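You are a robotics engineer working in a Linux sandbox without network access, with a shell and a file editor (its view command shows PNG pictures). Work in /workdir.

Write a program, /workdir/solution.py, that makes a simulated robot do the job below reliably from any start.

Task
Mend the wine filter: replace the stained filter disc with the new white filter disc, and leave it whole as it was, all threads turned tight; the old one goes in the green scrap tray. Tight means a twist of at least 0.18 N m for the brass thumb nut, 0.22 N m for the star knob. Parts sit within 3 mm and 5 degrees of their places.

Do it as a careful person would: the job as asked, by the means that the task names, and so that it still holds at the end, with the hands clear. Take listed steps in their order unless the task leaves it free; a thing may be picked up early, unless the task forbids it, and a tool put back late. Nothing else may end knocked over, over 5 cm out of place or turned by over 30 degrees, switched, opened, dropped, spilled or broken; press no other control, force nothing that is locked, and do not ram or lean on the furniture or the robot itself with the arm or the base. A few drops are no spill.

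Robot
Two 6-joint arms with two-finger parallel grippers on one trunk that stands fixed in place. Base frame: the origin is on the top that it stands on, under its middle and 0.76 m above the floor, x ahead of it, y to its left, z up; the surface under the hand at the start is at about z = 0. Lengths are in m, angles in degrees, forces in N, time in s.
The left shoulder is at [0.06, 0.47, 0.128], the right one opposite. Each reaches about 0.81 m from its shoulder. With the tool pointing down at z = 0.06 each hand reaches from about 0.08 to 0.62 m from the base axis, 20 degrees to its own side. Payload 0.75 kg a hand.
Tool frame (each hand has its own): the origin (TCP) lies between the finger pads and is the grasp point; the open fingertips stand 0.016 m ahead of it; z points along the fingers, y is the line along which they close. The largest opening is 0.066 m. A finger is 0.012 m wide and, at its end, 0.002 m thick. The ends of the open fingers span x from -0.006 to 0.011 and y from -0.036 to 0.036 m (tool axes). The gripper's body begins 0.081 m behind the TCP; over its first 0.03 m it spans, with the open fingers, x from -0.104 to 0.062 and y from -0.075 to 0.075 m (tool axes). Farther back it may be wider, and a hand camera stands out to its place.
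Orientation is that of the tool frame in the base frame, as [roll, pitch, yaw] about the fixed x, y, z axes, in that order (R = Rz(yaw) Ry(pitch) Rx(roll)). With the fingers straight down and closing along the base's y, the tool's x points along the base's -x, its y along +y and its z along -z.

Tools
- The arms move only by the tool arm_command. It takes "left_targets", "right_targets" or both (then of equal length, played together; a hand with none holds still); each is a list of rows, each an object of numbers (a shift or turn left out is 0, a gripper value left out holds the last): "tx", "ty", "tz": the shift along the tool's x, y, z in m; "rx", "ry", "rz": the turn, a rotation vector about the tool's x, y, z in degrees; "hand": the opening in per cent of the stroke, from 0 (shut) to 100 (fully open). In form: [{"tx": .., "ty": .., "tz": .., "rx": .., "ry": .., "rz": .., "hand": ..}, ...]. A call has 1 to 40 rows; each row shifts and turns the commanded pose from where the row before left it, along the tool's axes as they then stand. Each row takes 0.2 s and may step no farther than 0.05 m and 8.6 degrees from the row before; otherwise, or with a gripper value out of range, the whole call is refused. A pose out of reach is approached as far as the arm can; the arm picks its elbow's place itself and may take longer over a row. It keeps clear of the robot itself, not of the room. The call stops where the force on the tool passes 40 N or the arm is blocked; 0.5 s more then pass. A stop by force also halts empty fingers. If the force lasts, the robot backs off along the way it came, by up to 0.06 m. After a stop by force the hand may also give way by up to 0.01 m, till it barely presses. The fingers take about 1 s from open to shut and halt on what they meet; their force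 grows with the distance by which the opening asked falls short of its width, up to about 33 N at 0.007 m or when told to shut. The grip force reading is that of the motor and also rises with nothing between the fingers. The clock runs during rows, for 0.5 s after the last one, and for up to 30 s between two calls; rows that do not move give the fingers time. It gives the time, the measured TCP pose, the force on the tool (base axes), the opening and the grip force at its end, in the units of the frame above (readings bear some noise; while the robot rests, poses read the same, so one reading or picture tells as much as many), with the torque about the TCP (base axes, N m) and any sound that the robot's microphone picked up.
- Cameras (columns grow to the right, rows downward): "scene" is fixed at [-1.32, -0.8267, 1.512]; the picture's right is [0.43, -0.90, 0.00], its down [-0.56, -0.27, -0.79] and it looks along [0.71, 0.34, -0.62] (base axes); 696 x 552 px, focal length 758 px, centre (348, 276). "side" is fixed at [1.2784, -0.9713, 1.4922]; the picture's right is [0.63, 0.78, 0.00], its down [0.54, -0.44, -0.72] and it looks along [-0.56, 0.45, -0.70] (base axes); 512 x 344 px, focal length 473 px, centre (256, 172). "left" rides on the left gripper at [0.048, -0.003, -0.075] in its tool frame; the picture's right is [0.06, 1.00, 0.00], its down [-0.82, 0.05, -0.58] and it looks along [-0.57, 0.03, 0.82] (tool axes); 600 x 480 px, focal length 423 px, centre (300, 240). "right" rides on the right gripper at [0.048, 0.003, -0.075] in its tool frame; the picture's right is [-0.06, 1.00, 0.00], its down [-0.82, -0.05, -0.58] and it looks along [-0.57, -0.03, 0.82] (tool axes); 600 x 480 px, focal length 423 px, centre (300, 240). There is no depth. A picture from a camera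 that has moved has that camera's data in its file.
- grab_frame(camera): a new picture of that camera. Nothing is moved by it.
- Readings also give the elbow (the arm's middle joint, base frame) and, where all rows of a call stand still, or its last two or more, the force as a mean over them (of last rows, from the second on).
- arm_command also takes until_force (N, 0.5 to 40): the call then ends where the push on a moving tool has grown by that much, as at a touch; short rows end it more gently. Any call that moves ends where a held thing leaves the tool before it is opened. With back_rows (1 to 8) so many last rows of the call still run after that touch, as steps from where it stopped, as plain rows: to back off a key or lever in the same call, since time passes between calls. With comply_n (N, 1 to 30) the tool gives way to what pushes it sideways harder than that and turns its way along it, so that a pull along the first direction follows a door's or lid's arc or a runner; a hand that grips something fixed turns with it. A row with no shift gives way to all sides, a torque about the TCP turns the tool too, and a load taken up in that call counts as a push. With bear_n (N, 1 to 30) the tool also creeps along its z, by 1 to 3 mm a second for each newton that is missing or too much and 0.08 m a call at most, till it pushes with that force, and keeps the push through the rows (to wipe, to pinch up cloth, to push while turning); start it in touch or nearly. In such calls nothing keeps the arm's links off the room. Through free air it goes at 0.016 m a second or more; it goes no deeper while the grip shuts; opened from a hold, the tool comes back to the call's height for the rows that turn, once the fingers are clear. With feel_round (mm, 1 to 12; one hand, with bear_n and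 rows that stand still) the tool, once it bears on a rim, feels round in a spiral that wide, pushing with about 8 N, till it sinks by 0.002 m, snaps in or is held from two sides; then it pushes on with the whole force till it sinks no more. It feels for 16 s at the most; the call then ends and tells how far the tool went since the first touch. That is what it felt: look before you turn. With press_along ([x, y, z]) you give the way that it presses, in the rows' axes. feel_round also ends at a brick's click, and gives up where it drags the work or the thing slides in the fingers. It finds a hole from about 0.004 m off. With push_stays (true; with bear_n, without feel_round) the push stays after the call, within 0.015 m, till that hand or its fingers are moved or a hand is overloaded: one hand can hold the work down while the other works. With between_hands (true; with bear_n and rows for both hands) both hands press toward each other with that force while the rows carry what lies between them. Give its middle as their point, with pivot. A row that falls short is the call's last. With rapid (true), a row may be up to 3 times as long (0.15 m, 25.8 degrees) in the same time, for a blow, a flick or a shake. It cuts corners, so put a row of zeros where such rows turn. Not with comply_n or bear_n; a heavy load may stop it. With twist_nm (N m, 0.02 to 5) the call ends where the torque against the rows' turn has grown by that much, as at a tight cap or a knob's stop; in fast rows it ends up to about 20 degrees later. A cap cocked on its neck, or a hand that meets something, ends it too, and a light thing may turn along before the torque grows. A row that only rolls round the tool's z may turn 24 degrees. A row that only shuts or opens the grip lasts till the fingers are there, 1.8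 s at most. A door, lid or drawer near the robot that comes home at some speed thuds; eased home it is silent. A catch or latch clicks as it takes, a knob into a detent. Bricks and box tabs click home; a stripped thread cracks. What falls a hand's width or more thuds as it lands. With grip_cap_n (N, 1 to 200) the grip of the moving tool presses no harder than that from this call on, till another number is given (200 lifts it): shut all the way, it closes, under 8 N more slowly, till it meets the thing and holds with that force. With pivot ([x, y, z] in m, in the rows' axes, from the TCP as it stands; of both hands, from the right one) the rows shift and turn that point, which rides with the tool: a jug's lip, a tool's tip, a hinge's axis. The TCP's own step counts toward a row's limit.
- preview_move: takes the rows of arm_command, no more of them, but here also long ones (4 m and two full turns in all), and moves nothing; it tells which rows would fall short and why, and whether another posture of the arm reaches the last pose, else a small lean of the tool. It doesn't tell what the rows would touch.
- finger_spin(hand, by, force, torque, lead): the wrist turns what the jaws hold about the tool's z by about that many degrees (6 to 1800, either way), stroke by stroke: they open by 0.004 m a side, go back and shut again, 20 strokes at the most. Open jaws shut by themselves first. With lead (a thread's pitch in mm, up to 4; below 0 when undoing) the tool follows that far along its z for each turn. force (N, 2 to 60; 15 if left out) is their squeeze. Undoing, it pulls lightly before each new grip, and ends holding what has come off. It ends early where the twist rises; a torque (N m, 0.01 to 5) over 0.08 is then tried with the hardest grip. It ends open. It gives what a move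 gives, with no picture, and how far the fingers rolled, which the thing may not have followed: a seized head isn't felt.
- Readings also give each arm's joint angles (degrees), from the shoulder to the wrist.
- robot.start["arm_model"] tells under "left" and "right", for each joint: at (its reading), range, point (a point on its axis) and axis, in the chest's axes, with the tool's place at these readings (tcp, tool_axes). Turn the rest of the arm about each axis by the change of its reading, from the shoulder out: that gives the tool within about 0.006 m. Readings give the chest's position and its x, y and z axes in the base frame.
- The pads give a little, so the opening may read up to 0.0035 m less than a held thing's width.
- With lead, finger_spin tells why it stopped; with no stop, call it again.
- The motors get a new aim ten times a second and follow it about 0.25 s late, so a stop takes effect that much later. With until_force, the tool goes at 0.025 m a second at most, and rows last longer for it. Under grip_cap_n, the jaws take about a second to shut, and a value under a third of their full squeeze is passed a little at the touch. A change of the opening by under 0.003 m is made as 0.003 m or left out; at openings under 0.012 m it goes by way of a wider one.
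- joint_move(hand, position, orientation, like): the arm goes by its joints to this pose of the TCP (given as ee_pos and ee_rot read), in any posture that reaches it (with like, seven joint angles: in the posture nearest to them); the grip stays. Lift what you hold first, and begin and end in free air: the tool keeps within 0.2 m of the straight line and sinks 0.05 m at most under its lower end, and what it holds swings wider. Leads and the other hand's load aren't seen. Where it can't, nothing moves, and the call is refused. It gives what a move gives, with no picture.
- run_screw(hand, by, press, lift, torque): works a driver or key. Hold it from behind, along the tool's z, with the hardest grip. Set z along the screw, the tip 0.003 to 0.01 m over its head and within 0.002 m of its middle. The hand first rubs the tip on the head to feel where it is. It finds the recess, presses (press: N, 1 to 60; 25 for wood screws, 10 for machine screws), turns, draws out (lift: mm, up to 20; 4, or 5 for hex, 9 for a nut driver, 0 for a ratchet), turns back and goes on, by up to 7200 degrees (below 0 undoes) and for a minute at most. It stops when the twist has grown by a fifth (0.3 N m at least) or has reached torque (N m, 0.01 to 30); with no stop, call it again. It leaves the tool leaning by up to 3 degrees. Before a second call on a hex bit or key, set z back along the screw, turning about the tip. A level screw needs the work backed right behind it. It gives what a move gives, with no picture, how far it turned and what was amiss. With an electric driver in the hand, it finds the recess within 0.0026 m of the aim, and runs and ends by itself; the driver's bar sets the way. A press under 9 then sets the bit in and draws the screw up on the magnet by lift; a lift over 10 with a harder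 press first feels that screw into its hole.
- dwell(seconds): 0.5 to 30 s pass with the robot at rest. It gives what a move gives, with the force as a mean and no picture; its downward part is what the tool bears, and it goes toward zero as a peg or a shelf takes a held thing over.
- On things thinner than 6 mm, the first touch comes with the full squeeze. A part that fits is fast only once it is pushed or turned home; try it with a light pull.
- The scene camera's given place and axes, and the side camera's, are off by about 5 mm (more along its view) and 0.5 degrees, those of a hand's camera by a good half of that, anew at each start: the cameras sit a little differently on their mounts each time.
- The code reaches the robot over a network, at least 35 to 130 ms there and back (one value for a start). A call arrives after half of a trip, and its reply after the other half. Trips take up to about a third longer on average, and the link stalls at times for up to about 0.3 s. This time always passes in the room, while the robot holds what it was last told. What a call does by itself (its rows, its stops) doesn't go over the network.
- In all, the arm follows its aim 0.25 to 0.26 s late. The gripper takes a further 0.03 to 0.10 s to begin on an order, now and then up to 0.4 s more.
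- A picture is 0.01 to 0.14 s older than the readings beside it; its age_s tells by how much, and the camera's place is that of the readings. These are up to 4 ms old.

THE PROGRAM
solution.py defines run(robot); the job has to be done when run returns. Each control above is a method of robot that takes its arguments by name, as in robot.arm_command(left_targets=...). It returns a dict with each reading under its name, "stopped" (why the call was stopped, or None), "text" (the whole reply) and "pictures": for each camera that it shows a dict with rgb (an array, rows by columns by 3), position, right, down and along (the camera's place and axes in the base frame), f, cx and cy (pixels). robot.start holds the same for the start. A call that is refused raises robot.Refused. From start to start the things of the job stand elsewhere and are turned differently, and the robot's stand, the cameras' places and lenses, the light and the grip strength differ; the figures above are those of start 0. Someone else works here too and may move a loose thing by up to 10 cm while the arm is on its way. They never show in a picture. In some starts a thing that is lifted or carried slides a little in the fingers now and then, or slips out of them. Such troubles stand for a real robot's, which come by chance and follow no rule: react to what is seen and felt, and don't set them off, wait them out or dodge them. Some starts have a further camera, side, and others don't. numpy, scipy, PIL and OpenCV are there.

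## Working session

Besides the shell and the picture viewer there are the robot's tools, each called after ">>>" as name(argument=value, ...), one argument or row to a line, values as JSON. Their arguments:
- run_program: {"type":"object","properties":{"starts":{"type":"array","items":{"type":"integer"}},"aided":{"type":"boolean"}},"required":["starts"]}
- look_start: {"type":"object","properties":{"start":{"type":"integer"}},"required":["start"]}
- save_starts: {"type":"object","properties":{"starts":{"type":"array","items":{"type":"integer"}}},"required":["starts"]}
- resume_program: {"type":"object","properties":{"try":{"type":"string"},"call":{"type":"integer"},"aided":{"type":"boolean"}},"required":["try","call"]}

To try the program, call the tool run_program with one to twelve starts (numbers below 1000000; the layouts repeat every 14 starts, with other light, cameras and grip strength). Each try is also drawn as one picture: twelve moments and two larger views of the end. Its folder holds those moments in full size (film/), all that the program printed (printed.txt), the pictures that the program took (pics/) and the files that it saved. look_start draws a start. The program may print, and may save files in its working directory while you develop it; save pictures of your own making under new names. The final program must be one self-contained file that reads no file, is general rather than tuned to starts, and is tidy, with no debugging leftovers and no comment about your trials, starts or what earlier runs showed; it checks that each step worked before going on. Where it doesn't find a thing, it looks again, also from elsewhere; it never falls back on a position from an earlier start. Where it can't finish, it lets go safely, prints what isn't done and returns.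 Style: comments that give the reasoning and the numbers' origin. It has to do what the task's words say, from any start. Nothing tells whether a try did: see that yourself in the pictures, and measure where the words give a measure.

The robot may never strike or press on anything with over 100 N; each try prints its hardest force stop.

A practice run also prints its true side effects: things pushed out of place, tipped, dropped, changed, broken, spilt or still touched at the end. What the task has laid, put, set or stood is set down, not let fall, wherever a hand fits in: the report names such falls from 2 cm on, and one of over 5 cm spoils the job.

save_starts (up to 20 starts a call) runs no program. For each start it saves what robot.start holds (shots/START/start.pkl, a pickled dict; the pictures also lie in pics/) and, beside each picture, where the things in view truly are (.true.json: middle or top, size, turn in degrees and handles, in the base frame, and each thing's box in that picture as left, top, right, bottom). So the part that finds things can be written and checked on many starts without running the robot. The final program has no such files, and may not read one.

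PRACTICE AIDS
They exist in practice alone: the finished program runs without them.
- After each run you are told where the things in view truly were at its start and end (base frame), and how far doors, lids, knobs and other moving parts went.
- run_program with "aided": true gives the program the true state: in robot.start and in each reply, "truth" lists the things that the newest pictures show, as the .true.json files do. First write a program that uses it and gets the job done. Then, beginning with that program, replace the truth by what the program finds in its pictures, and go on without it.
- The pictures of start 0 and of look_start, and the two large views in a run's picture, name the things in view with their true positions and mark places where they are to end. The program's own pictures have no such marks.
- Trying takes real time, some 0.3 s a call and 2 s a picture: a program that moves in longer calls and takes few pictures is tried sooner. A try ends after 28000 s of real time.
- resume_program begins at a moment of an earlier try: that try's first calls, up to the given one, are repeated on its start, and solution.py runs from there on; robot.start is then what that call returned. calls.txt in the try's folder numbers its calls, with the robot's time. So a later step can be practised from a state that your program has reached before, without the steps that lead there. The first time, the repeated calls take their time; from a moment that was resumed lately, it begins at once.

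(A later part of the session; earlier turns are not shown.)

View /workdir/v/a.png

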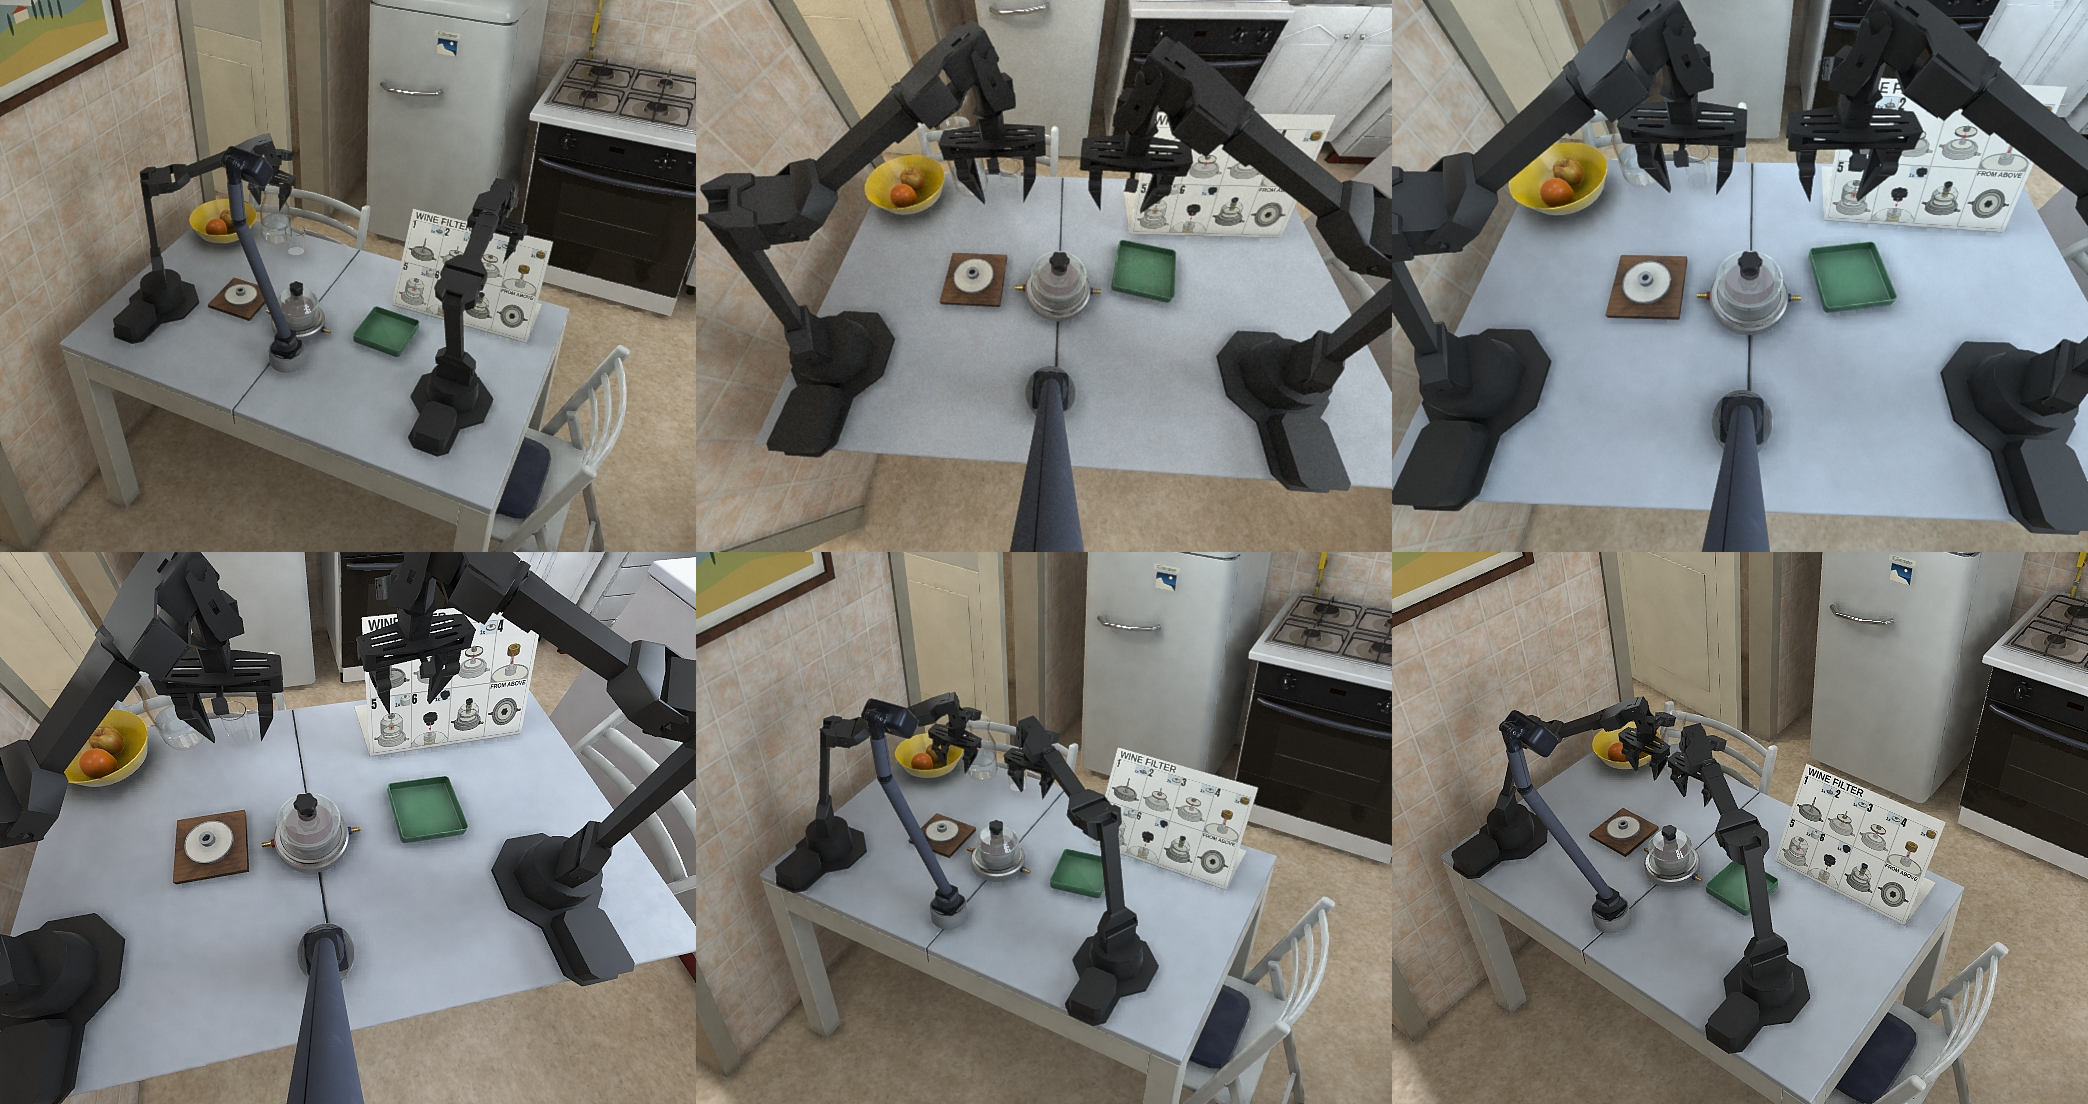

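```bash
cd /workdir; cat > solution.py <<'EOF'
import numpy as np, pickle, os, sys
from scipy.spatial.transform import Rotation as Rot

def R_of(rpy): return Rot.from_euler('xyz', rpy, degrees=True).as_matrix()
def rpy_of(R): return Rot.from_matrix(R).as_euler('xyz', degrees=True)
DOWN = np.diag([-1., 1., -1.])
def Rz(a): return Rot.from_euler('z', a, degrees=True).as_matrix()
def Ry(a): return Rot.from_euler('y', a, degrees=True).as_matrix()

def run(robot):
    print(os.getcwd(), os.path.exists('/workdir/shots'), [m for m in dir(robot) if not m.startswith('_')])
    log = []
    st = robot.start
    print(st.keys())
    cmd = {h: (np.array(st[h+'_ee_pos']), R_of(st[h+'_ee_rot'])) for h in ('left', 'right')}
    def go(h, p, R, hand=None):
        p0, R0 = cmd[h]
        rv = Rot.from_matrix(R0.T @ R).as_rotvec()
        n = int(max(1, np.ceil(np.linalg.norm(p-p0)/0.025), np.ceil(np.degrees(np.linalg.norm(rv))/8)))
        rows = []
        Rc = R0
        for i in range(n):
            d = Rc.T @ ((p-p0)/n)
            r = np.degrees(rv/n)
            rows.append(dict(tx=d[0], ty=d[1], tz=d[2], rx=r[0], ry=r[1], rz=r[2]))
            Rc = Rc @ Rot.from_rotvec(rv/n).as_matrix()
        rows += [{}, {}]
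        r = robot.arm_command(**{h+'_targets': rows})
        cmd[h] = (p, R)
        print('go', h, p.round(4), rpy_of(R).round(1), '->', r[h+'_ee_pos'], r[h+'_ee_rot'], r['stopped'], list(r['pictures']), r[h+'_joint angles'], r['t'])
        log.append(r)
        return r
    T = {t['name']: t for t in st['truth']} if isinstance(st['truth'], list) else st['truth']
    print(st['truth'])
    c = np.array([0.245, -0.007, 0])
    go('right', np.array([0.25, -0.33, 0.25]), DOWN)
    r = go('left', c+[0, 0, 0.28], DOWN)
    print(r['text'])
    go('left', c+[0, 0, 0.22], DOWN)
    go('left', c+[0, 0, 0.18], DOWN)
    go('left', c+[0, 0, 0.22], Rz(-60) @ DOWN)
    go('left', c+[0, 0.10, 0.16], Rz(-90) @ DOWN)
    go('left', c+[0, 0.12, 0.10], Rz(-90) @ Ry(-25) @ DOWN)
    go('left', c+[0, 0.12, 0.20], Rz(-90) @ DOWN)
    go('left', np.array([0.27, 0.208, 0.15]), Rz(-45) @ DOWN)
    go('left', np.array([0.27, 0.208, 0.08]), Rz(-45) @ DOWN)
    go('left', np.array([0.22, 0.27, 0.04]), Rz(-45) @ Ry(-20) @ DOWN)
    go('left', np.array([0.27, 0.27, 0.2]), DOWN)
    go('right', np.array([0.30, -0.39, 0.16]), Ry(-35) @ DOWN)
    go('right', np.array([0.36, -0.30, 0.17]), Ry(-35) @ DOWN)
    go('right', np.array([0.36, -0.48, 0.17]), Ry(-35) @ DOWN)
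    pickle.dump(log, open('log.pkl', 'wb'))
EOF
```

```text
(no output)
```

>>> run_program(
  starts=[1],
  aided=true,
)

```text
start 1: the program ran to its end; ended at 29 s after 15 calls; force stops 0; side effects: none; picture: runs/002_start1/film.png
truly, at the start (base frame, m): white filter disc middle [0.245, -0.007, 0.048], turned -90.0 degrees; white filter disc middle [0.27, 0.208, 0.028], turned -90.0 degrees; filter dome middle [0.245, -0.007, 0.078], turned -90.0 degrees; brass thumb nut middle [0.245, -0.007, 0.097], turned -90.0 degrees; star knob middle [0.245, -0.007, 0.14], turned -90.0 degrees; stained filter disc middle [0.245, -0.007, 0.076], turned -90.0 degrees; green scrap tray top [0.314, -0.229, 0.004], turned -102.0 degrees; wine filter base middle [0.245, -0.007, 0.067], turned -90.0 degrees; disc board middle [0.27, 0.208, 0.015], turned -90.0 degrees; scrap tray middle [0.314, -0.229, 0.014], turned -102.0 degrees; glass middle [0.603, 0.15, 0.045], turned -170.0 degrees; water carafe middle [0.61, 0.278, 0.105], turned 180.0 degrees
truly, at the end (base frame, m): white filter disc middle [0.245, -0.007, 0.048], turned -90.0 degrees; white filter disc middle [0.27, 0.208, 0.028], turned -90.0 degrees; filter dome middle [0.245, -0.007, 0.078], turned -90.0 degrees; brass thumb nut middle [0.245, -0.007, 0.097], turned -90.0 degrees; star knob middle [0.245, -0.007, 0.14], turned -90.0 degrees; stained filter disc middle [0.245, -0.007, 0.076], turned -90.0 degrees; green scrap tray top [0.314, -0.229, 0.004], turned -102.0 degrees; wine filter leaflet middle [0.54, -0.415, 0.133], turned -89.0 degrees; disc board middle [0.27, 0.208, 0.015], turned -90.0 degrees; scrap tray middle [0.314, -0.229, 0.014], turned -102.0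 degrees; orange middle [0.52, 0.463, 0.038], turned -178.0 degrees; wine filter base middle [0.245, -0.007, 0.067], turned -90.0 degrees; water carafe middle [0.61, 0.278, 0.105], turned 180.0 degrees; fruit bowl middle [0.555, 0.453, 0.036], turned 180.0 degrees; apple middle [0.592, 0.454, 0.037], turned -179.0 degrees; glass middle [0.603, 0.15, 0.045], turned -170.0 degrees
1 is at the shoulder); short by 0.011 m and 0.0 degrees)
right_ee_pos: [0.2483, -0.3286, 0.2499]
right_ee_rot: [179.5, 0.0, -179.8]
right_force: [5.7, 5.1, 4.6]
right_ft_torque: [-0.11, 0.02, -0.11]
right_grip_width: 0.0659
right_finger_force: 0.0
right_joint angles: [36.6, -23.4, 0.0, 109.1, 0.4, 94.1, 36.4]
right_elbow: [0.008, -0.5089, 0.4269]
left joints allow a turn about the tool's z of: [240.0, -100.0]
chest position: [0.0001, -0.0, 0.128]
chest axes: [[1.0, 0.0, 0.0], [0.0, 1.0, 0.0], [0.0, 0.0, 1.0]]
head pan, tilt: [3.1, 59.8]
go left [ 0.245 -0.007  0.22 ] [180.   0. 180.] -> [0.2554, 0.0245, 0.2132] [178.2, -0.9, 180.0] None [] [66.3, 29.2, 0.0, 50.9, 0.2, 102.0, 66.3] 5.9
go left [ 0.245 -0.007  0.18 ] [180.   0. 180.] -> [0.256, 0.0231, 0.1785] [179.1, -0.5, -179.9] None [] [66.3, 27.6, 0.0, 60.1, 0.2, 93.3, 66.3] 7.2
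go left [ 0.245 -0.007  0.22 ] [180.   0. 120.] -> [0.2551, 0.0263, 0.2252] [179.9, -0.4, 120.5] None [] [66.3, 27.7, 0.0, 50.9, -0.1, 101.9, 6.8] 9.8
go left [0.245 0.093 0.16 ] [-180.    0.   90.] -> [0.2525, 0.1207, 0.163] [-179.7, -0.7, 90.2] None [] [61.2, 9.1, 0.0, 90.9, -0.2, 80.8, -28.6] 11.7
go left [0.245 0.113 0.1  ] [180.  25.  90.] -> [0.2518, 0.1409, 0.1057] [-179.7, 24.5, 89.9] None [] [51.9, -2.0, 0.0, 120.4, 21.9, 44.2, -51.8] 13.4
go left [0.245 0.113 0.2  ] [-180.    0.   90.] -> [0.2544, 0.1476, 0.2061] [-179.9, -0.2, 90.3] None [] [58.9, 3.5, 0.0, 89.9, 0.0, 86.8, -30.9] 15.2
go left [0.27  0.208 0.15 ] [180.   0. 135.] -> [0.2782, 0.2364, 0.1544] [-179.8, -0.4, 134.2] None [] [46.8, -5.3, 0.0, 110.4, 0.2, 75.3, 0.9] 17.3
go left [0.27  0.208 0.08 ] [180.   0. 135.] -> [0.279, 0.2356, 0.0912] [-179.7, 0.6, 134.5] None [] [46.7, -1.3, 0.0, 118.8, 0.3, 62.0, 1.0] 18.9
go left [0.22 0.27 0.04] [180.  20. 135.] -> [0.2282, 0.2967, 0.0477] [-179.8, 20.1, 134.9] None [] [46.0, -21.9, 0.0, 152.0, -0.1, 29.8, 0.8] 20.6
go left [0.27 0.27 0.2 ] [180.   0. 180.] -> [0.2766, 0.3011, 0.2028] [-179.8, -0.3, 179.3] None [] [37.7, -15.6, 0.0, 111.4, 0.3, 84.3, 36.9] 22.9
go right [ 0.3  -0.39  0.16] [180.  35. 180.] -> [0.2989, -0.3906, 0.1597] [179.1, 35.0, 179.6] None [] [31.8, -39.4, 0.0, 143.8, -23.5, 47.0, 43.6] 24.9
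go right [ 0.36 -0.3   0.17] [180.  35. 180.] -> [0.3564, -0.3039, 0.1676] [179.6, 34.7, 179.6] None [] [42.2, -18.0, 0.0, 127.5, -30.9, 47.7, 58.9] 26.9
go right [ 0.36 -0.48  0.17] [180.  35. 180.] -> [0.3592, -0.4789, 0.1681] [178.6, 35.0, 179.4] None [] [-3.9, -30.9, 0.0, 137.2, 5.3, 38.9, -6.9] 29.4
```

```bash
cd /workdir; ls -R runs/002_start1 | head -40; cat runs/002_start1/printed.txt | cut -c1-600 | head -40; cat runs/002_start1/calls.txt | cut -c1-300
```

```text
runs/002_start1:
calls.txt
film
film.png
log.pkl
pics
printed.txt
solution.py

runs/002_start1/film:
00_0s.png
01_6s.png
02_6s.png
03_12s.png
04_12s.png
05_17s.png
06_17s.png
07_23s.png
08_23s.png
09_29s.png
10_29s.png
11_29s.png

runs/002_start1/pics:
000_left.json
000_left.png
000_right.json
000_right.png
000_scene.json
000_scene.png
/workdir/runs/002_start1 True ['Refused', 'start']
dict_keys(['stopped', 'text', 't', 'left_ee_pos', 'left_ee_rot', 'left_force', 'left_ft_torque', 'left_grip_width', 'left_finger_force', 'left_joint angles', 'left_elbow', 'right_ee_pos', 'right_ee_rot', 'right_force', 'right_ft_torque', 'right_grip_width', 'right_finger_force', 'right_joint angles', 'right_elbow', 'chest position', 'chest axes', 'head pan, tilt', 'truth', 'pictures', 'arm_model'])
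[{'name': 'white filter disc', 'centre': [0.245, -0.007, 0.048], 'size': [0.1, 0.1, 0.028], 'yaw': -90.0, 'tilt': 0, 'foot_top_z': [0.034, 0.062]}, {'name': 'white filter disc', 'centre': [0.27, 0.208, 0.028], 'size': [0.1, 0.1, 0.028], 'yaw': -90.0, 'tilt': 0, 'foot_top_z': [0.014, 0.042]}, {'name': 'filter dome', 'centre': [0.245, -0.007, 0.078], 'size': [0.126, 0.126, 0.096], 'yaw': -90.0, 'tilt': 0, 'foot_top_z': [0.03, 0.126]}, {'name': 'brass thumb nut', 'centre': [0.245, -0.007, 0.097], 'size': [0.03, 0.03, 0.015], 'yaw': -90.0, 'tilt': 0, 'foot_top_z': [0.09, 0.105]}, {'name': 'star kn
go right [ 0.25 -0.33  0.25] [180.   0. 180.] -> [0.2483, -0.3284, 0.25] [179.5, 0.0, -179.8] None [] [36.6, -23.4, 0.0, 109.1, 0.4, 94.1, 36.4] 3.0
go left [ 0.245 -0.007  0.28 ] [180.   0. 180.] -> [0.2555, 0.0244, 0.2898] [-179.7, 0.1, 179.9] None [] [66.3, 39.8, 0.0, 15.8, 0.1, 124.1, 66.2] 4.3
t: 4.3
left_ee_pos: [0.2555, 0.0244, 0.2898]
left_ee_rot: [-179.7, 0.1, 179.9]
left_force: [-2.2, 8.3, -3.3]
left_ft_torque: [-0.02, -0.09, -0.1]
left_grip_width: 0.0659
left_finger_force: 0.0
left_joint angles: [66.3, 39.8, 0.0, 15.8, 0.1, 124.1, 66.2]
left_elbow: [0.1559, 0.252, 0.32]
left hand out of reach, approached as far as the arm can: row 4 (row 4: joint 5 at its end (1 is at the shoulder); short by 0.011 m and 0.0 degrees)
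right_ee_pos: [0.2483, -0.3286, 0.2499]
right_ee_rot: [179.5, 0.0, -179.8]
right_force: [5.7, 5.1, 4.6]
right_ft_torque: [-0.11, 0.02, -0.11]
right_grip_width: 0.0659
right_finger_force: 0.0
right_joint angles: [36.6, -23.4, 0.0, 109.1, 0.4, 94.1, 36.4]
right_elbow: [0.008, -0.5089, 0.4269]
left joints allow a turn about the tool's z of: [240.0, -100.0]
chest position: [0.0001, -0.0, 0.128]
chest axes: [[1.0, 0.0, 0.0], [0.0, 1.0, 0.0], [0.0, 0.0, 1.0]]
head pan, tilt: [3.1, 59.8]
go left [ 0.245 -0.007  0.22 ] [180.   0. 180.] -> [0.2554, 0.0245, 0.2132] [178.2, -0.9, 180.0] None [] [66.3, 29.2, 0.0, 50.9, 0.2, 102.0, 66.3] 5.9
go left [ 0.245 -0.007  0.18 ] [180.   0. 180.] -> [0.256, 0.0231, 0.1785] [179.1, -0.5, -179.9] None [] [66.3, 27.6, 0.0, 60.1, 0.2, 93.3, 66.3] 7.2
go left [ 0.245 -0.007  0.22 ] [180.   0. 120.] -> [0.2551, 0.0263, 0.2252] [179.9, -0.4, 120.5] None [] [66.3, 27.7, 0.0, 50.9, -0.1, 101.9, 6.8] 9.8
go left [0.245 0.093 0.16 ] [-180.    0.   90.] -> [0.2525, 0.1207, 0.163] [-179.7, -0.7, 90.2] None [] [61.2, 9.1, 0.0, 90.9, -0.2, 80.8, -28.6] 11.7
go left [0.245 0.113 0.1  ] [180.  25.  90.] -> [0.2518, 0.1409, 0.1057] [-179.7, 24.5, 89.9] None [] [51.9, -2.0, 0.0, 120.4, 21.9, 44.2, -51.8] 13.4
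go left [0.245 0.113 0.2  ] [-180.    0.   90.] -> [0.2544, 0.1476, 0.2061] [-179.9, -0.2, 90.3] None [] [58.9, 3.5, 0.0, 89.9, 0.0, 86.8, -30.9] 15.2
go left [0.27  0.208 0.15 ] [180.   0. 135.] -> [0.2782, 0.2364, 0.1544] [-179.8, -0.4, 134.2] None [] [46.8, -5.3, 0.0, 110.4, 0.2, 75.3, 0.9] 17.3
go left [0.27  0.208 0.08 ] [180.   0. 135.] -> [0.279, 0.2356, 0.0912] [-179.7, 0.6, 134.5] None [] [46.7, -1.3, 0.0, 118.8, 0.3, 62.0, 1.0] 18.9
go left [0.22 0.27 0.04] [180.  20. 135.] -> [0.2282, 0.2967, 0.0477] [-179.8, 20.1, 134.9] None [] [46.0, -21.9, 0.0, 152.0, -0.1, 29.8, 0.8] 20.6
go left [0.27 0.27 0.2 ] [180.   0. 180.] -> [0.2766, 0.3011, 0.2028] [-179.8, -0.3, 179.3] None [] [37.7, -15.6, 0.0, 111.4, 0.3, 84.3, 36.9] 22.9
go right [ 0.3  -0.39  0.16] [180.  35. 180.] -> [0.2989, -0.3906, 0.1597] [179.1, 35.0, 179.6] None [] [31.8, -39.4, 0.0, 143.8, -23.5, 47.0, 43.6] 24.9
go right [ 0.36 -0.3   0.17] [180.  35. 180.] -> [0.3564, -0.3039, 0.1676] [179.6, 34.7, 179.6] None [] [42.2, -18.0, 0.0, 127.5, -30.9, 47.7, 58.9] 26.9
go right [ 0.36 -0.48  0.17] [180.  35. 180.] -> [0.3592, -0.4789, 0.1681] [178.6, 35.0, 179.4] None [] [-3.9, -30.9, 0.0, 137.2, 5.3, 38.9, -6.9] 29.4
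1 3.0 s arm_command
2 4.3 s arm_command
3 5.9 s arm_command
4 7.2 s arm_command
5 9.8 s arm_command
6 11.7 s arm_command
7 13.4 s arm_command
8 15.2 s arm_command
9 17.3 s arm_command
10 18.9 s arm_command
11 20.6 s arm_command
12 22.9 s arm_command
13 24.9 s arm_command
14 26.9 s arm_command
15 29.4 s arm_command
```

```bash
cd /workdir; cat > dev.py <<'EOF'
import numpy as np, pickle, os, sys
from scipy.spatial.transform import Rotation as Rot
np.set_printoptions(suppress=True, precision=4, linewidth=200)
def R_of(rpy): return Rot.from_euler('xyz', rpy, degrees=True).as_matrix()
def rpy_of(R): return Rot.from_matrix(R).as_euler('xyz', degrees=True)
DOWN = np.diag([-1., 1., -1.])
def Rz(a): return Rot.from_euler('z', a, degrees=True).as_matrix()
def Ry(a): return Rot.from_euler('y', a, degrees=True).as_matrix()
def Rx(a): return Rot.from_euler('x', a, degrees=True).as_matrix()
class D:
    def __init__(s, robot):
        s.robot = robot; s.log = []; st = robot.start; s.last = st
        s.cmd = {h: (np.array(st[h+'_ee_pos']), R_of(st[h+'_ee_rot'])) for h in ('left', 'right')}
    def rec(s, tag, r, h=None):
        r = dict(r); r['tag'] = tag; r['cmd'] = dict(s.cmd); s.log.append(r); 
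        if 'left_ee_pos' in r: s.last = r
        if h:
            extra = [l for l in r['text'].split('\n') if not l.startswith(('t:', 'left_', 'right_', 'chest', 'head', 'left joints', 'right joints'))]
            print(len(s.log), tag, h, 't', r['t'], 'cmd', s.cmd[h][0].round(4), rpy_of(s.cmd[h][1]).round(1), '->', r[h+'_ee_pos'], r[h+'_ee_rot'], 'F', r[h+'_force'], 'T', r[h+'_ft_torque'], 'w', r[h+'_grip_width'], r[h+'_finger_force'], 'q', r[h+'_joint angles'], r['stopped'], extra)
        return r
    def go(s, h, p, R=None, hand=None, step=0.025, still=2, **kw):
        p0, R0 = s.cmd[h]; p = np.array(p, float)
        if R is None: R = R0
        rv = Rot.from_matrix(R0.T @ R).as_rotvec()
        n = int(max(1, np.ceil(np.linalg.norm(p-p0)/step), np.ceil(np.degrees(np.linalg.norm(rv))/8)))
        rows = []; Rc = R0
        for i in range(n):
            d = Rc.T @ ((p-p0)/n); r = np.degrees(rv/n)
            rows.append(dict(tx=d[0], ty=d[1], tz=d[2], rx=r[0], ry=r[1], rz=r[2]))
            if hand is not None: rows[-1]['hand'] = hand
            Rc = Rc @ Rot.from_rotvec(rv/n).as_matrix()
        rows += [{}]*still
        r = s.robot.arm_command(**{h+'_targets': rows}, **kw)
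        s.cmd[h] = (p, R)
        return s.rec('go', r, h)
    def rows(s, h, rows, **kw):
        return s.rec('rows', s.robot.arm_command(**{h+'_targets': rows}, **kw), h)
    def sync(s, h):
        s.cmd[h] = (np.array(s.last[h+'_ee_pos']), R_of(s.last[h+'_ee_rot']))
    def pic(s, c):
        r = s.robot.grab_frame(camera=c)
        r = s.rec('pic_'+c, r)
        print(len(s.log), 'pic', c, [(t['name'], t.get('centre'), t.get('tilt'), t.get('yaw')) for t in r.get('truth', []) if any(k in t['name'] for k in ('knob', 'nut', 'dome', 'filter disc'))] if getattr(s, 'verbose', False) else '')
        return r
    def save(s):
        pickle.dump(s.log, open('log.pkl', 'wb'))
EOF
cat > solution.py <<'EOF'
import sys; sys.path.insert(0, '/workdir')
from dev import *
def run(robot):
    d = D(robot); go = d.go
    c = np.array([0.245, -0.007, 0])
    go('right', np.array([0.25, -0.33, 0.25]), DOWN)
    go('left', c+[0, 0.03, 0.25], DOWN)
    go('left', c+[0, 0, 0.22], DOWN); r = d.pic('left'); print(r.keys(), r['text'])
    go('left', c+[0, 0, 0.18], DOWN); d.pic('left')
    go('left', c+[0, 0, 0.22], Rz(-60) @ DOWN); d.pic('left')
    go('left', c+[0, 0.10, 0.17], Rz(-90) @ DOWN); d.pic('left')
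    go('left', c+[0, 0.11, 0.10], Rz(-90) @ Ry(-35) @ DOWN); d.pic('left')
    go('left', c+[0, 0.12, 0.20], Rz(-90) @ DOWN)
    go('left', np.array([0.27, 0.208, 0.15]), Rz(-45) @ DOWN); d.pic('left')
    go('left', np.array([0.27, 0.208, 0.08]), Rz(-45) @ DOWN); d.pic('left')
    go('left', np.array([0.22, 0.26, 0.05]), Rz(-45) @ Ry(-25) @ DOWN); d.pic('left')
    go('left', np.array([0.27, 0.27, 0.2]), DOWN)
    go('right', np.array([0.40, -0.33, 0.17]), Ry(-35) @ DOWN); d.pic('right')
    go('right', np.array([0.40, -0.48, 0.17]), Ry(-35) @ DOWN); d.pic('right')
    print(robot.preview_move(left_targets=[dict(tx=-0.3)]))
    d.save()
EOF
```

```text
(no output)
```

>>> run_program(
  starts=[1],
  aided=true,
)

```text
start 1: the program ran to its end; ended at 29 s after 25 calls; force stops 0; side effects: none; picture: runs/003_start1/film.png
truly, at the start (base frame, m): white filter disc middle [0.245, -0.007, 0.048], turned -90.0 degrees; white filter disc middle [0.27, 0.208, 0.028], turned -90.0 degrees; filter dome middle [0.245, -0.007, 0.078], turned -90.0 degrees; brass thumb nut middle [0.245, -0.007, 0.097], turned -90.0 degrees; star knob middle [0.245, -0.007, 0.14], turned -90.0 degrees; stained filter disc middle [0.245, -0.007, 0.076], turned -90.0 degrees; green scrap tray top [0.314, -0.229, 0.004], turned -102.0 degrees; wine filter base middle [0.245, -0.007, 0.067], turned -90.0 degrees; disc board middle [0.27, 0.208, 0.015], turned -90.0 degrees; scrap tray middle [0.314, -0.229, 0.014], turned -102.0 degrees; glass middle [0.603, 0.15, 0.045], turned -170.0 degrees; water carafe middle [0.61, 0.278, 0.105], turned 180.0 degrees
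truly, at the end (base frame, m): white filter disc middle [0.245, -0.007, 0.048], turned -90.0 degrees; white filter disc middle [0.27, 0.208, 0.028], turned -90.0 degrees; filter dome middle [0.245, -0.007, 0.078], turned -90.0 degrees; star knob middle [0.245, -0.007, 0.14], turned -90.0 degrees; stained filter disc middle [0.245, -0.007, 0.076], turned -90.0 degrees; green scrap tray top [0.314, -0.229, 0.004], turned -102.0 degrees; wine filter leaflet middle [0.54, -0.415, 0.133], turned -89.0 degrees; disc board middle [0.27, 0.208, 0.015], turned -90.0 degrees; scrap tray middle [0.314, -0.229, 0.014], turned -102.0 degrees; wine filter base middle [0.245, -0.007, 0.067], turned -90.0 degrees; water carafe middle [0.61, 0.278, 0.105], turned 180.0 degrees; fruit bowl middle [0.555, 0.453, 0.036], turned 180.0 degrees; glass middle [0.603, 0.15, 0.045], turned -170.0 degrees; apple middle [0.592, 0.454, 0.037], turned -179.0 degrees
)', 'left hand would fall short': 'row 1 (row 1: the arm is stretched; short by 0.009 m and 0.0 degrees; no clear posture reaches the last pose from here; it does with the tool turned by [0.0, -30.0, 1.0] degrees about the base axes)', 'truth': [{'name': 'white filter disc', 'centre': [0.245, -0.007, 0.048], 'size': [0.1, 0.1, 0.028], 'yaw': -90.0, 'tilt': 0, 'foot_top_z': [0.034, 0.062]}, {'name': 'white filter disc', 'centre': [0.27, 0.208, 0.028], 'size': [0.1, 0.1, 0.028], 'yaw': -90.0, 'tilt': 0, 'foot_top_z': [0.014, 0.042]}, {'name': 'filter dome', 'centre': [0.245, -0.007, 0.078], 'size': [0.126, 0.126, 0.096], 'yaw': -90.0, 'tilt': 0, 'foot_top_z': [0.03, 0.126]}, {'name': 'brass thumb nut', 'centre': [0.245, -0.007, 0.097], 'size': [0.03, 0.03, 0.015], 'yaw': -90.0, 'tilt': 0, 'foot_top_z': [0.09, 0.105]}, {'name': 'star knob',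 'centre': [0.245, -0.007, 0.14], 'size': [0.041, 0.041, 0.027], 'yaw': -90.0, 'tilt': 0, 'foot_top_z': [0.126, 0.153]}, {'name': 'stained filter disc', 'centre': [0.245, -0.007, 0.076], 'size': [0.1, 0.1, 0.028], 'yaw': -90.0, 'tilt': 0, 'foot_top_z': [0.062, 0.09]}, {'name': 'green scrap tray', 'top': [0.314, -0.229, 0.004], 'size': [0.14, 0.14], 'yaw': -102.0}, {'name': 'wine filter leaflet', 'centre': [0.54, -0.415, 0.133], 'size': [0.42, 0.193, 0.265], 'yaw': -89.0, 'tilt': 0, 'foot_top_z': [0.0, 0.265]}, {'name': 'disc board', 'centre': [0.27, 0.208, 0.015], 'size': [0.15, 0.15, 0.03], 'yaw': -90.0, 'tilt': 0, 'foot_top_z': [0.0, 0.03]}, {'name': 'scrap tray', 'centre': [0.314, -0.229, 0.014], 'size': [0.15, 0.15, 0.028], 'yaw': -102.0, 'tilt': 0, 'foot_top_z': [0.0, 0.028]}, {'name': 'wine filter base', 'centre': [0.245, -0.007, 0.067], 'size': [0.215, 0.16, 0.134], 'yaw': -90.0, 'tilt': 0, 'foot_top_z': [0.0, 0.134]}, {'name': 'orange', 'centre': [0.52, 0.463, 0.038], 'size': [0.074, 0.074, 0.07], 'yaw': -178.0, 'tilt': 17, 'foot_top_z': [-0.009, 0.085]}, {'name': 'water carafe', 'centre': [0.61, 0.278, 0.105], 'size': [0.104, 0.101, 0.211], 'yaw': 180.0, 'tilt': 0, 'foot_top_z': [0.0, 0.211]}, {'name': 'fruit bowl', 'centre': [0.555, 0.453, 0.036], 'size': [0.23, 0.219, 0.072], 'yaw': 180.0, 'tilt': 0, 'foot_top_z': [0.0, 0.072]}, {'name': 'glass', 'centre': [0.603, 0.15, 0.045], 'size': [0.068, 0.065, 0.09], 'yaw': -170.0, 'tilt': 0, 'foot_top_z': [0.0, 0.09]}, {'name': 'apple', 'centre': [0.592, 0.454, 0.037], 'size': [0.072, 0.07, 0.066], 'yaw': -179.0, 'tilt': 3, 'foot_top_z': [0.002, 0.073]}], 'pictures': {}}
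```

```bash
cd /workdir; cut -c1-330 runs/003_start1/printed.txt | head -40; ls runs/003_start1/pics; cat > mont.py <<'EOF'
import sys, glob
from PIL import Image, ImageDraw
def mont(files, out, cols=3, scale=1.0, crop=None):
    ims=[Image.open(f).convert('RGB') for f in files]
    if crop: ims=[i.crop(crop) for i in ims]
    w=int(max(i.width for i in ims)*scale); h=int(max(i.height for i in ims)*scale)
    W=Image.new('RGB',(w*min(cols,len(ims)),h*((len(ims)+cols-1)//cols)))
    for k,i in enumerate(ims):
        i=i.resize((int(i.width*scale),int(i.height*scale)),Image.LANCZOS)
        ImageDraw.Draw(i).text((3,3),'/'.join(files[k].split('/')[-3:]).replace('/pics/',' '),fill=(255,255,0))
        W.paste(i,(w*(k%cols),h*(k//cols)))
    W.save(out)
if __name__=='__main__':
    mont(sys.argv[4:], sys.argv[1], int(sys.argv[2]), float(sys.argv[3]))
EOF
python3 mont.py v/a.png 3 1 $(ls runs/003_start1/pics/*left.png | tail -8)
```

```text
1 go right t 3.0 cmd [ 0.25 -0.33  0.25] [180.   0. 180.] -> [0.2483, -0.3284, 0.25] [179.5, 0.0, -179.8] F [5.4, 4.9, 5.4] T [-0.13, 0.05, -0.08] w 0.0659 0.0 q [36.6, -23.4, 0.0, 109.1, 0.4, 94.1, 36.4] None []
2 go left t 4.7 cmd [0.245 0.023 0.25 ] [180.   0. 180.] -> [0.246, 0.0261, 0.2515] [179.6, -0.1, -179.8] F [-5.1, 15.6, -7.6] T [0.13, -0.03, -0.1] w 0.0659 0.0 q [67.3, 28.6, 0.0, 44.3, 0.0, 107.5, 67.4] None []
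3 go left t 6.0 cmd [ 0.245 -0.007  0.22 ] [180.   0. 180.] -> [0.2461, -0.0046, 0.2206] [179.6, -0.1, 179.9] F [-5.5, 17.5, -6.7] T [0.1, 0.04, -0.12] w 0.0659 0.1 q [68.6, 35.6, 0.0, 38.4, 0.0, 106.5, 68.5] None []
4 pic left 
dict_keys(['stopped', 'text', 'taken', 'truth', 'pictures', 'tag', 'cmd']) taken
5 go left t 7.5 cmd [ 0.245 -0.007  0.18 ] [180.   0. 180.] -> [0.2473, -0.0068, 0.1717] [179.0, -0.4, 180.0] F [7.4, -17.2, 4.0] T [0.12, 0.06, -0.05] w 0.0659 0.1 q [68.6, 34.0, 0.0, 50.6, 0.0, 96.4, 68.5] None []
6 pic left 
7 go left t 10.1 cmd [ 0.245 -0.007  0.22 ] [180.   0. 120.] -> [0.2465, -0.0049, 0.2207] [179.9, -0.1, 120.5] F [-7.6, 17.0, -8.5] T [-0.08, -0.05, 0.06] w 0.0659 0.2 q [68.6, 35.3, 0.0, 38.7, -0.1, 106.0, 9.0] None []
8 pic left 
9 go left t 12.1 cmd [0.245 0.093 0.17 ] [-180.    0.   90.] -> [0.2438, 0.0907, 0.1665] [-179.9, -0.4, 90.0] F [4.5, -11.2, 1.4] T [0.13, -0.06, 0.11] w 0.0659 0.1 q [64.2, 13.0, 0.0, 84.7, -0.1, 82.8, -25.8] None []
10 pic left 
11 go left t 14.1 cmd [0.245 0.103 0.1  ] [-180.   35.   90.] -> [0.2423, 0.101, 0.0994] [-179.9, 35.0, 89.6] F [1.9, -6.5, -1.8] T [-0.06, -0.08, 0.1] w 0.0659 0.0 q [54.2, 0.7, 0.0, 122.6, 38.2, 33.4, -64.3] None []
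12 pic left 
13 go left t 16.1 cmd [0.245 0.113 0.2  ] [-180.    0.   90.] -> [0.2456, 0.1179, 0.2009] [180.0, 0.1, 90.2] F [-4.0, 10.2, -5.1] T [-0.16, 0.03, -0.09] w 0.0659 0.0 q [62.2, 7.5, 0.0, 85.8, 0.0, 86.7, -27.7] None []
14 go left t 18.2 cmd [0.27  0.208 0.15 ] [180.   0. 135.] -> [0.2699, 0.2069, 0.1481] [180.0, -0.1, 134.7] F [5.3, -7.5, 1.6] T [0.01, 0.08, -0.1] w 0.0659 0.1 q [51.4, -2.1, 0.0, 108.0, 0.0, 74.3, 6.0] None []
15 pic left 
16 go left t 19.8 cmd [0.27  0.208 0.08 ] [180.   0. 135.] -> [0.2709, 0.2057, 0.0852] [-179.8, 0.8, 134.9] F [0.3, -0.5, 3.0] T [0.14, 0.02, 0.04] w 0.0659 0.2 q [51.3, 2.1, 0.0, 115.9, 0.2, 61.3, 6.1] None []
17 pic left 
18 go left t 21.6 cmd [0.22 0.26 0.05] [180.  25. 135.] -> [0.2217, 0.2576, 0.0522] [-179.7, 25.2, 135.5] F [2.5, -5.9, 0.0] T [0.15, 0.07, 0.07] w 0.0659 0.0 q [56.1, -19.2, 0.0, 150.5, -11.2, 24.3, 20.6] None []
19 pic left 
20 go left t 24.0 cmd [0.27 0.27 0.2 ] [180.   0. 180.] -> [0.2678, 0.2716, 0.1964] [-179.8, -0.1, 179.3] F [-6.0, 4.3, -4.8] T [-0.08, -0.15, -0.12] w 0.0659 0.0 q [43.5, -13.2, 0.0, 110.5, 0.3, 82.7, 42.7] None []
21 go right t 26.4 cmd [ 0.4  -0.33  0.17] [180.  35. 180.] -> [0.3989, -0.328, 0.1722] [178.7, 35.2, 179.3] F [0.9, -0.1, 4.3] T [-0.03, 0.1, -0.02] w 0.0659 0.0 q [31.8, -15.0, 0.0, 124.1, -25.4, 42.5, 46.5] None []
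22 pic right 
23 go right t 28.6 cmd [ 0.4  -0.48  0.17] [180.  35. 180.] -> [0.3983, -0.4761, 0.1667] [178.5, 34.4, 179.3] F [6.7, 1.8, 0.6] T [0.0, 0.03, -0.05] w 0.0659 0.0 q [-2.5, -22.2, 0.0, 131.1, 4.3, 36.9, -5.0] None []
24 pic right 
{'stopped': None, 'text': 'left hand would fall short: row 1 (row 1: the arm is stretched; short by 0.009 m and 0.0 degrees; no clear posture reaches the last pose from here; it does with the tool turned by [0.0, -30.0, 1.0] degrees about the base axes)', 'left hand would fall short': 'row 1 (row 1: the arm is stretched; short b
000_left.json
000_left.png
000_right.json
000_right.png
000_scene.json
000_scene.png
005_left.json
005_left.png
007_left.json
007_left.png
009_left.json
009_left.png
012_left.json
012_left.png
014_left.json
014_left.png
018_left.json
018_left.png
020_left.json
020_left.png
022_left.json
022_left.png
026_right.json
026_right.png
028_right.json
028_right.png
```

View /workdir/v/a.png

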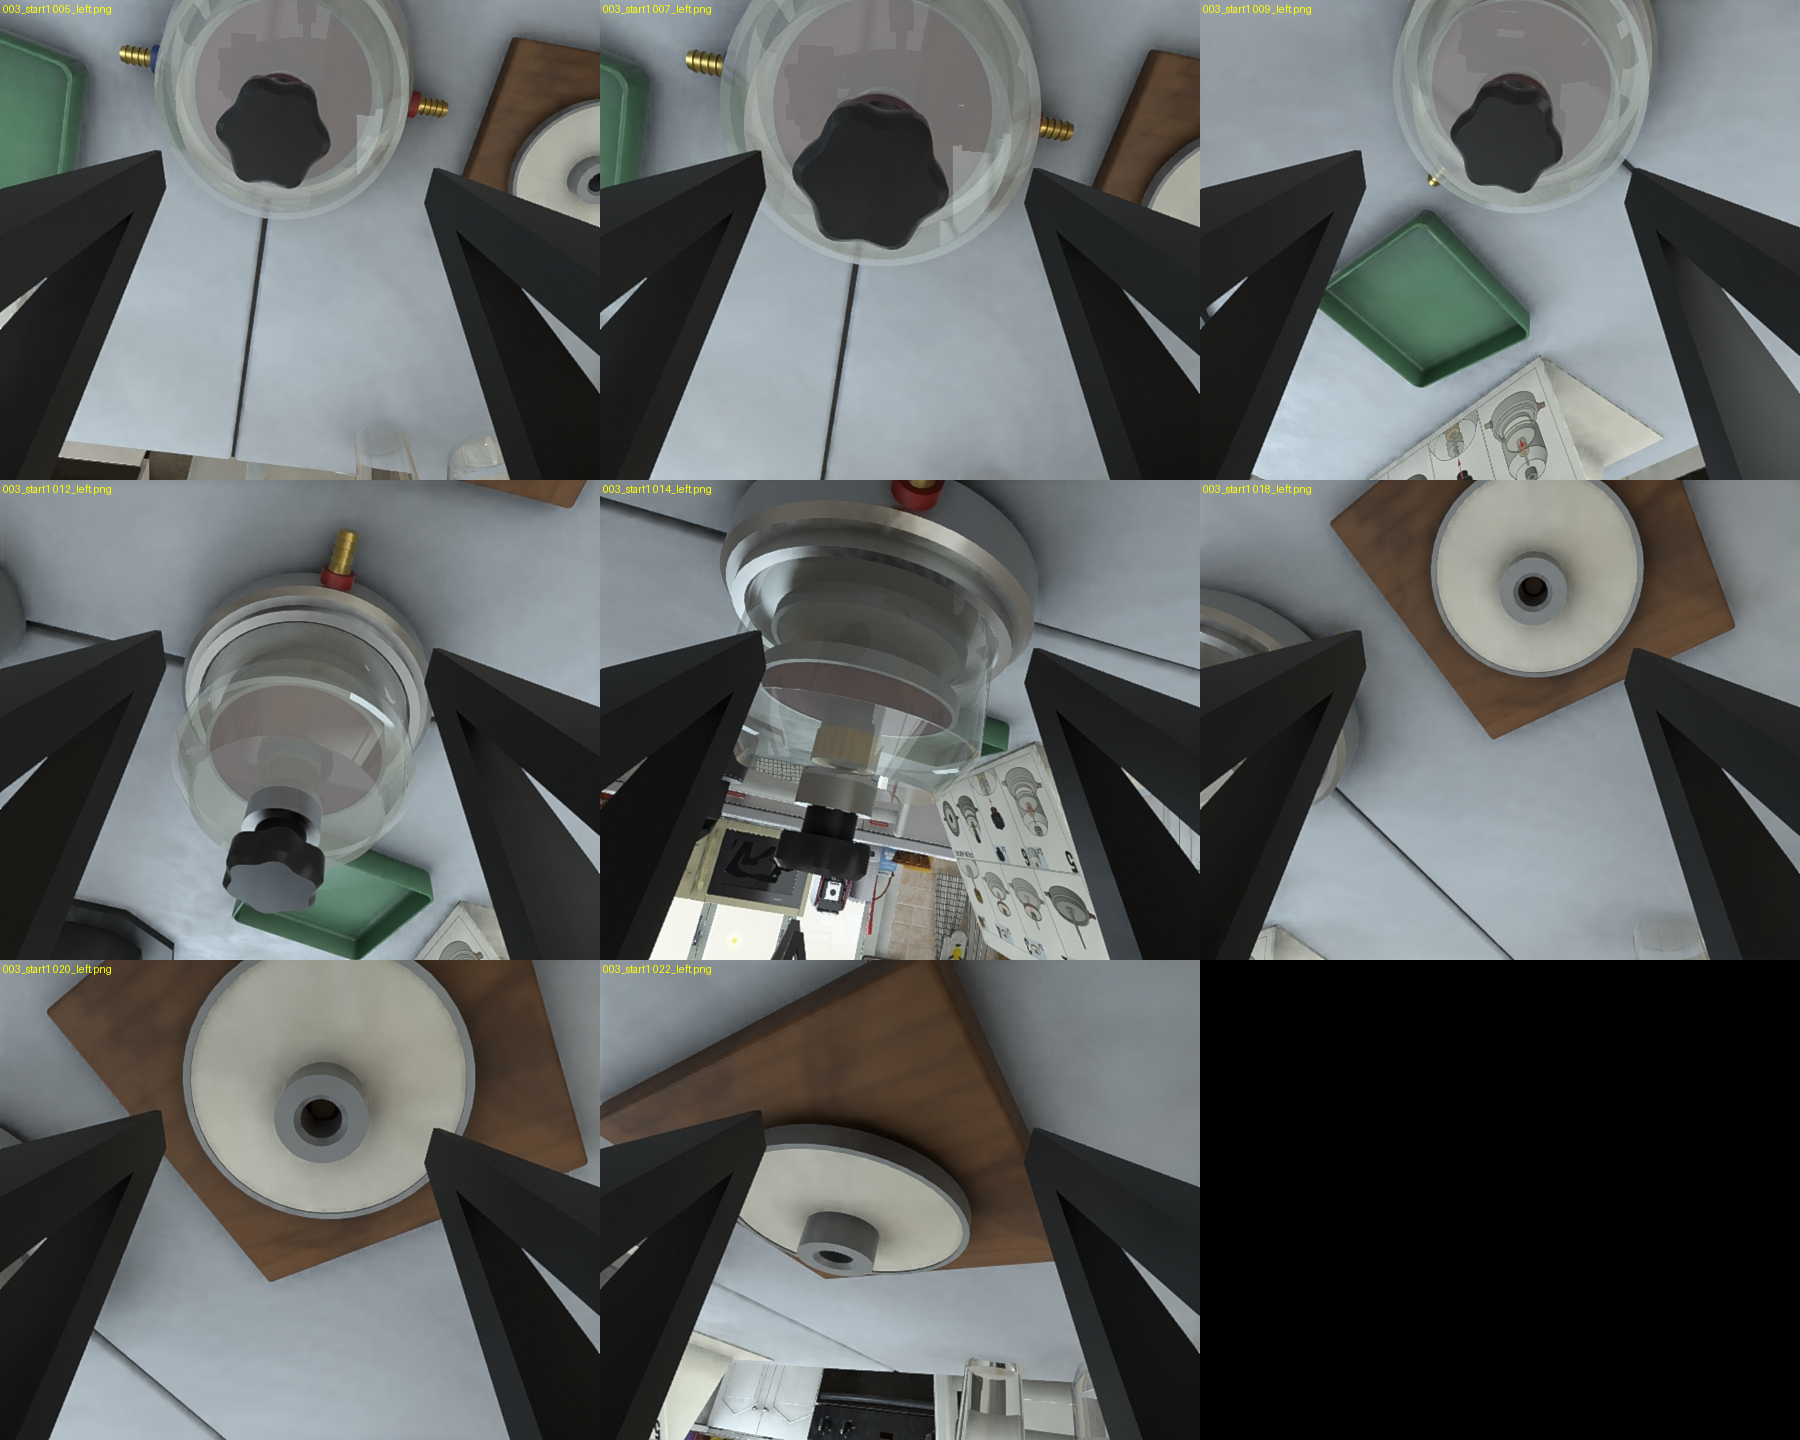

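```bash
cd /workdir; python3 -c "
from PIL import Image
a=Image.open('runs/003_start1/pics/026_right.png').rotate(180); b=Image.open('runs/003_start1/pics/028_right.png').rotate(180)
c=Image.open('runs/003_start1/pics/014_left.png').rotate(180).crop((130,40,500,480)).resize((740,880),Image.LANCZOS)
W=Image.new('RGB',(1340,960)); W.paste(a,(0,0)); W.paste(b,(0,480)); W.paste(c,(600,0)); W.save('v/a.png')"
```

```text
(no output)
```

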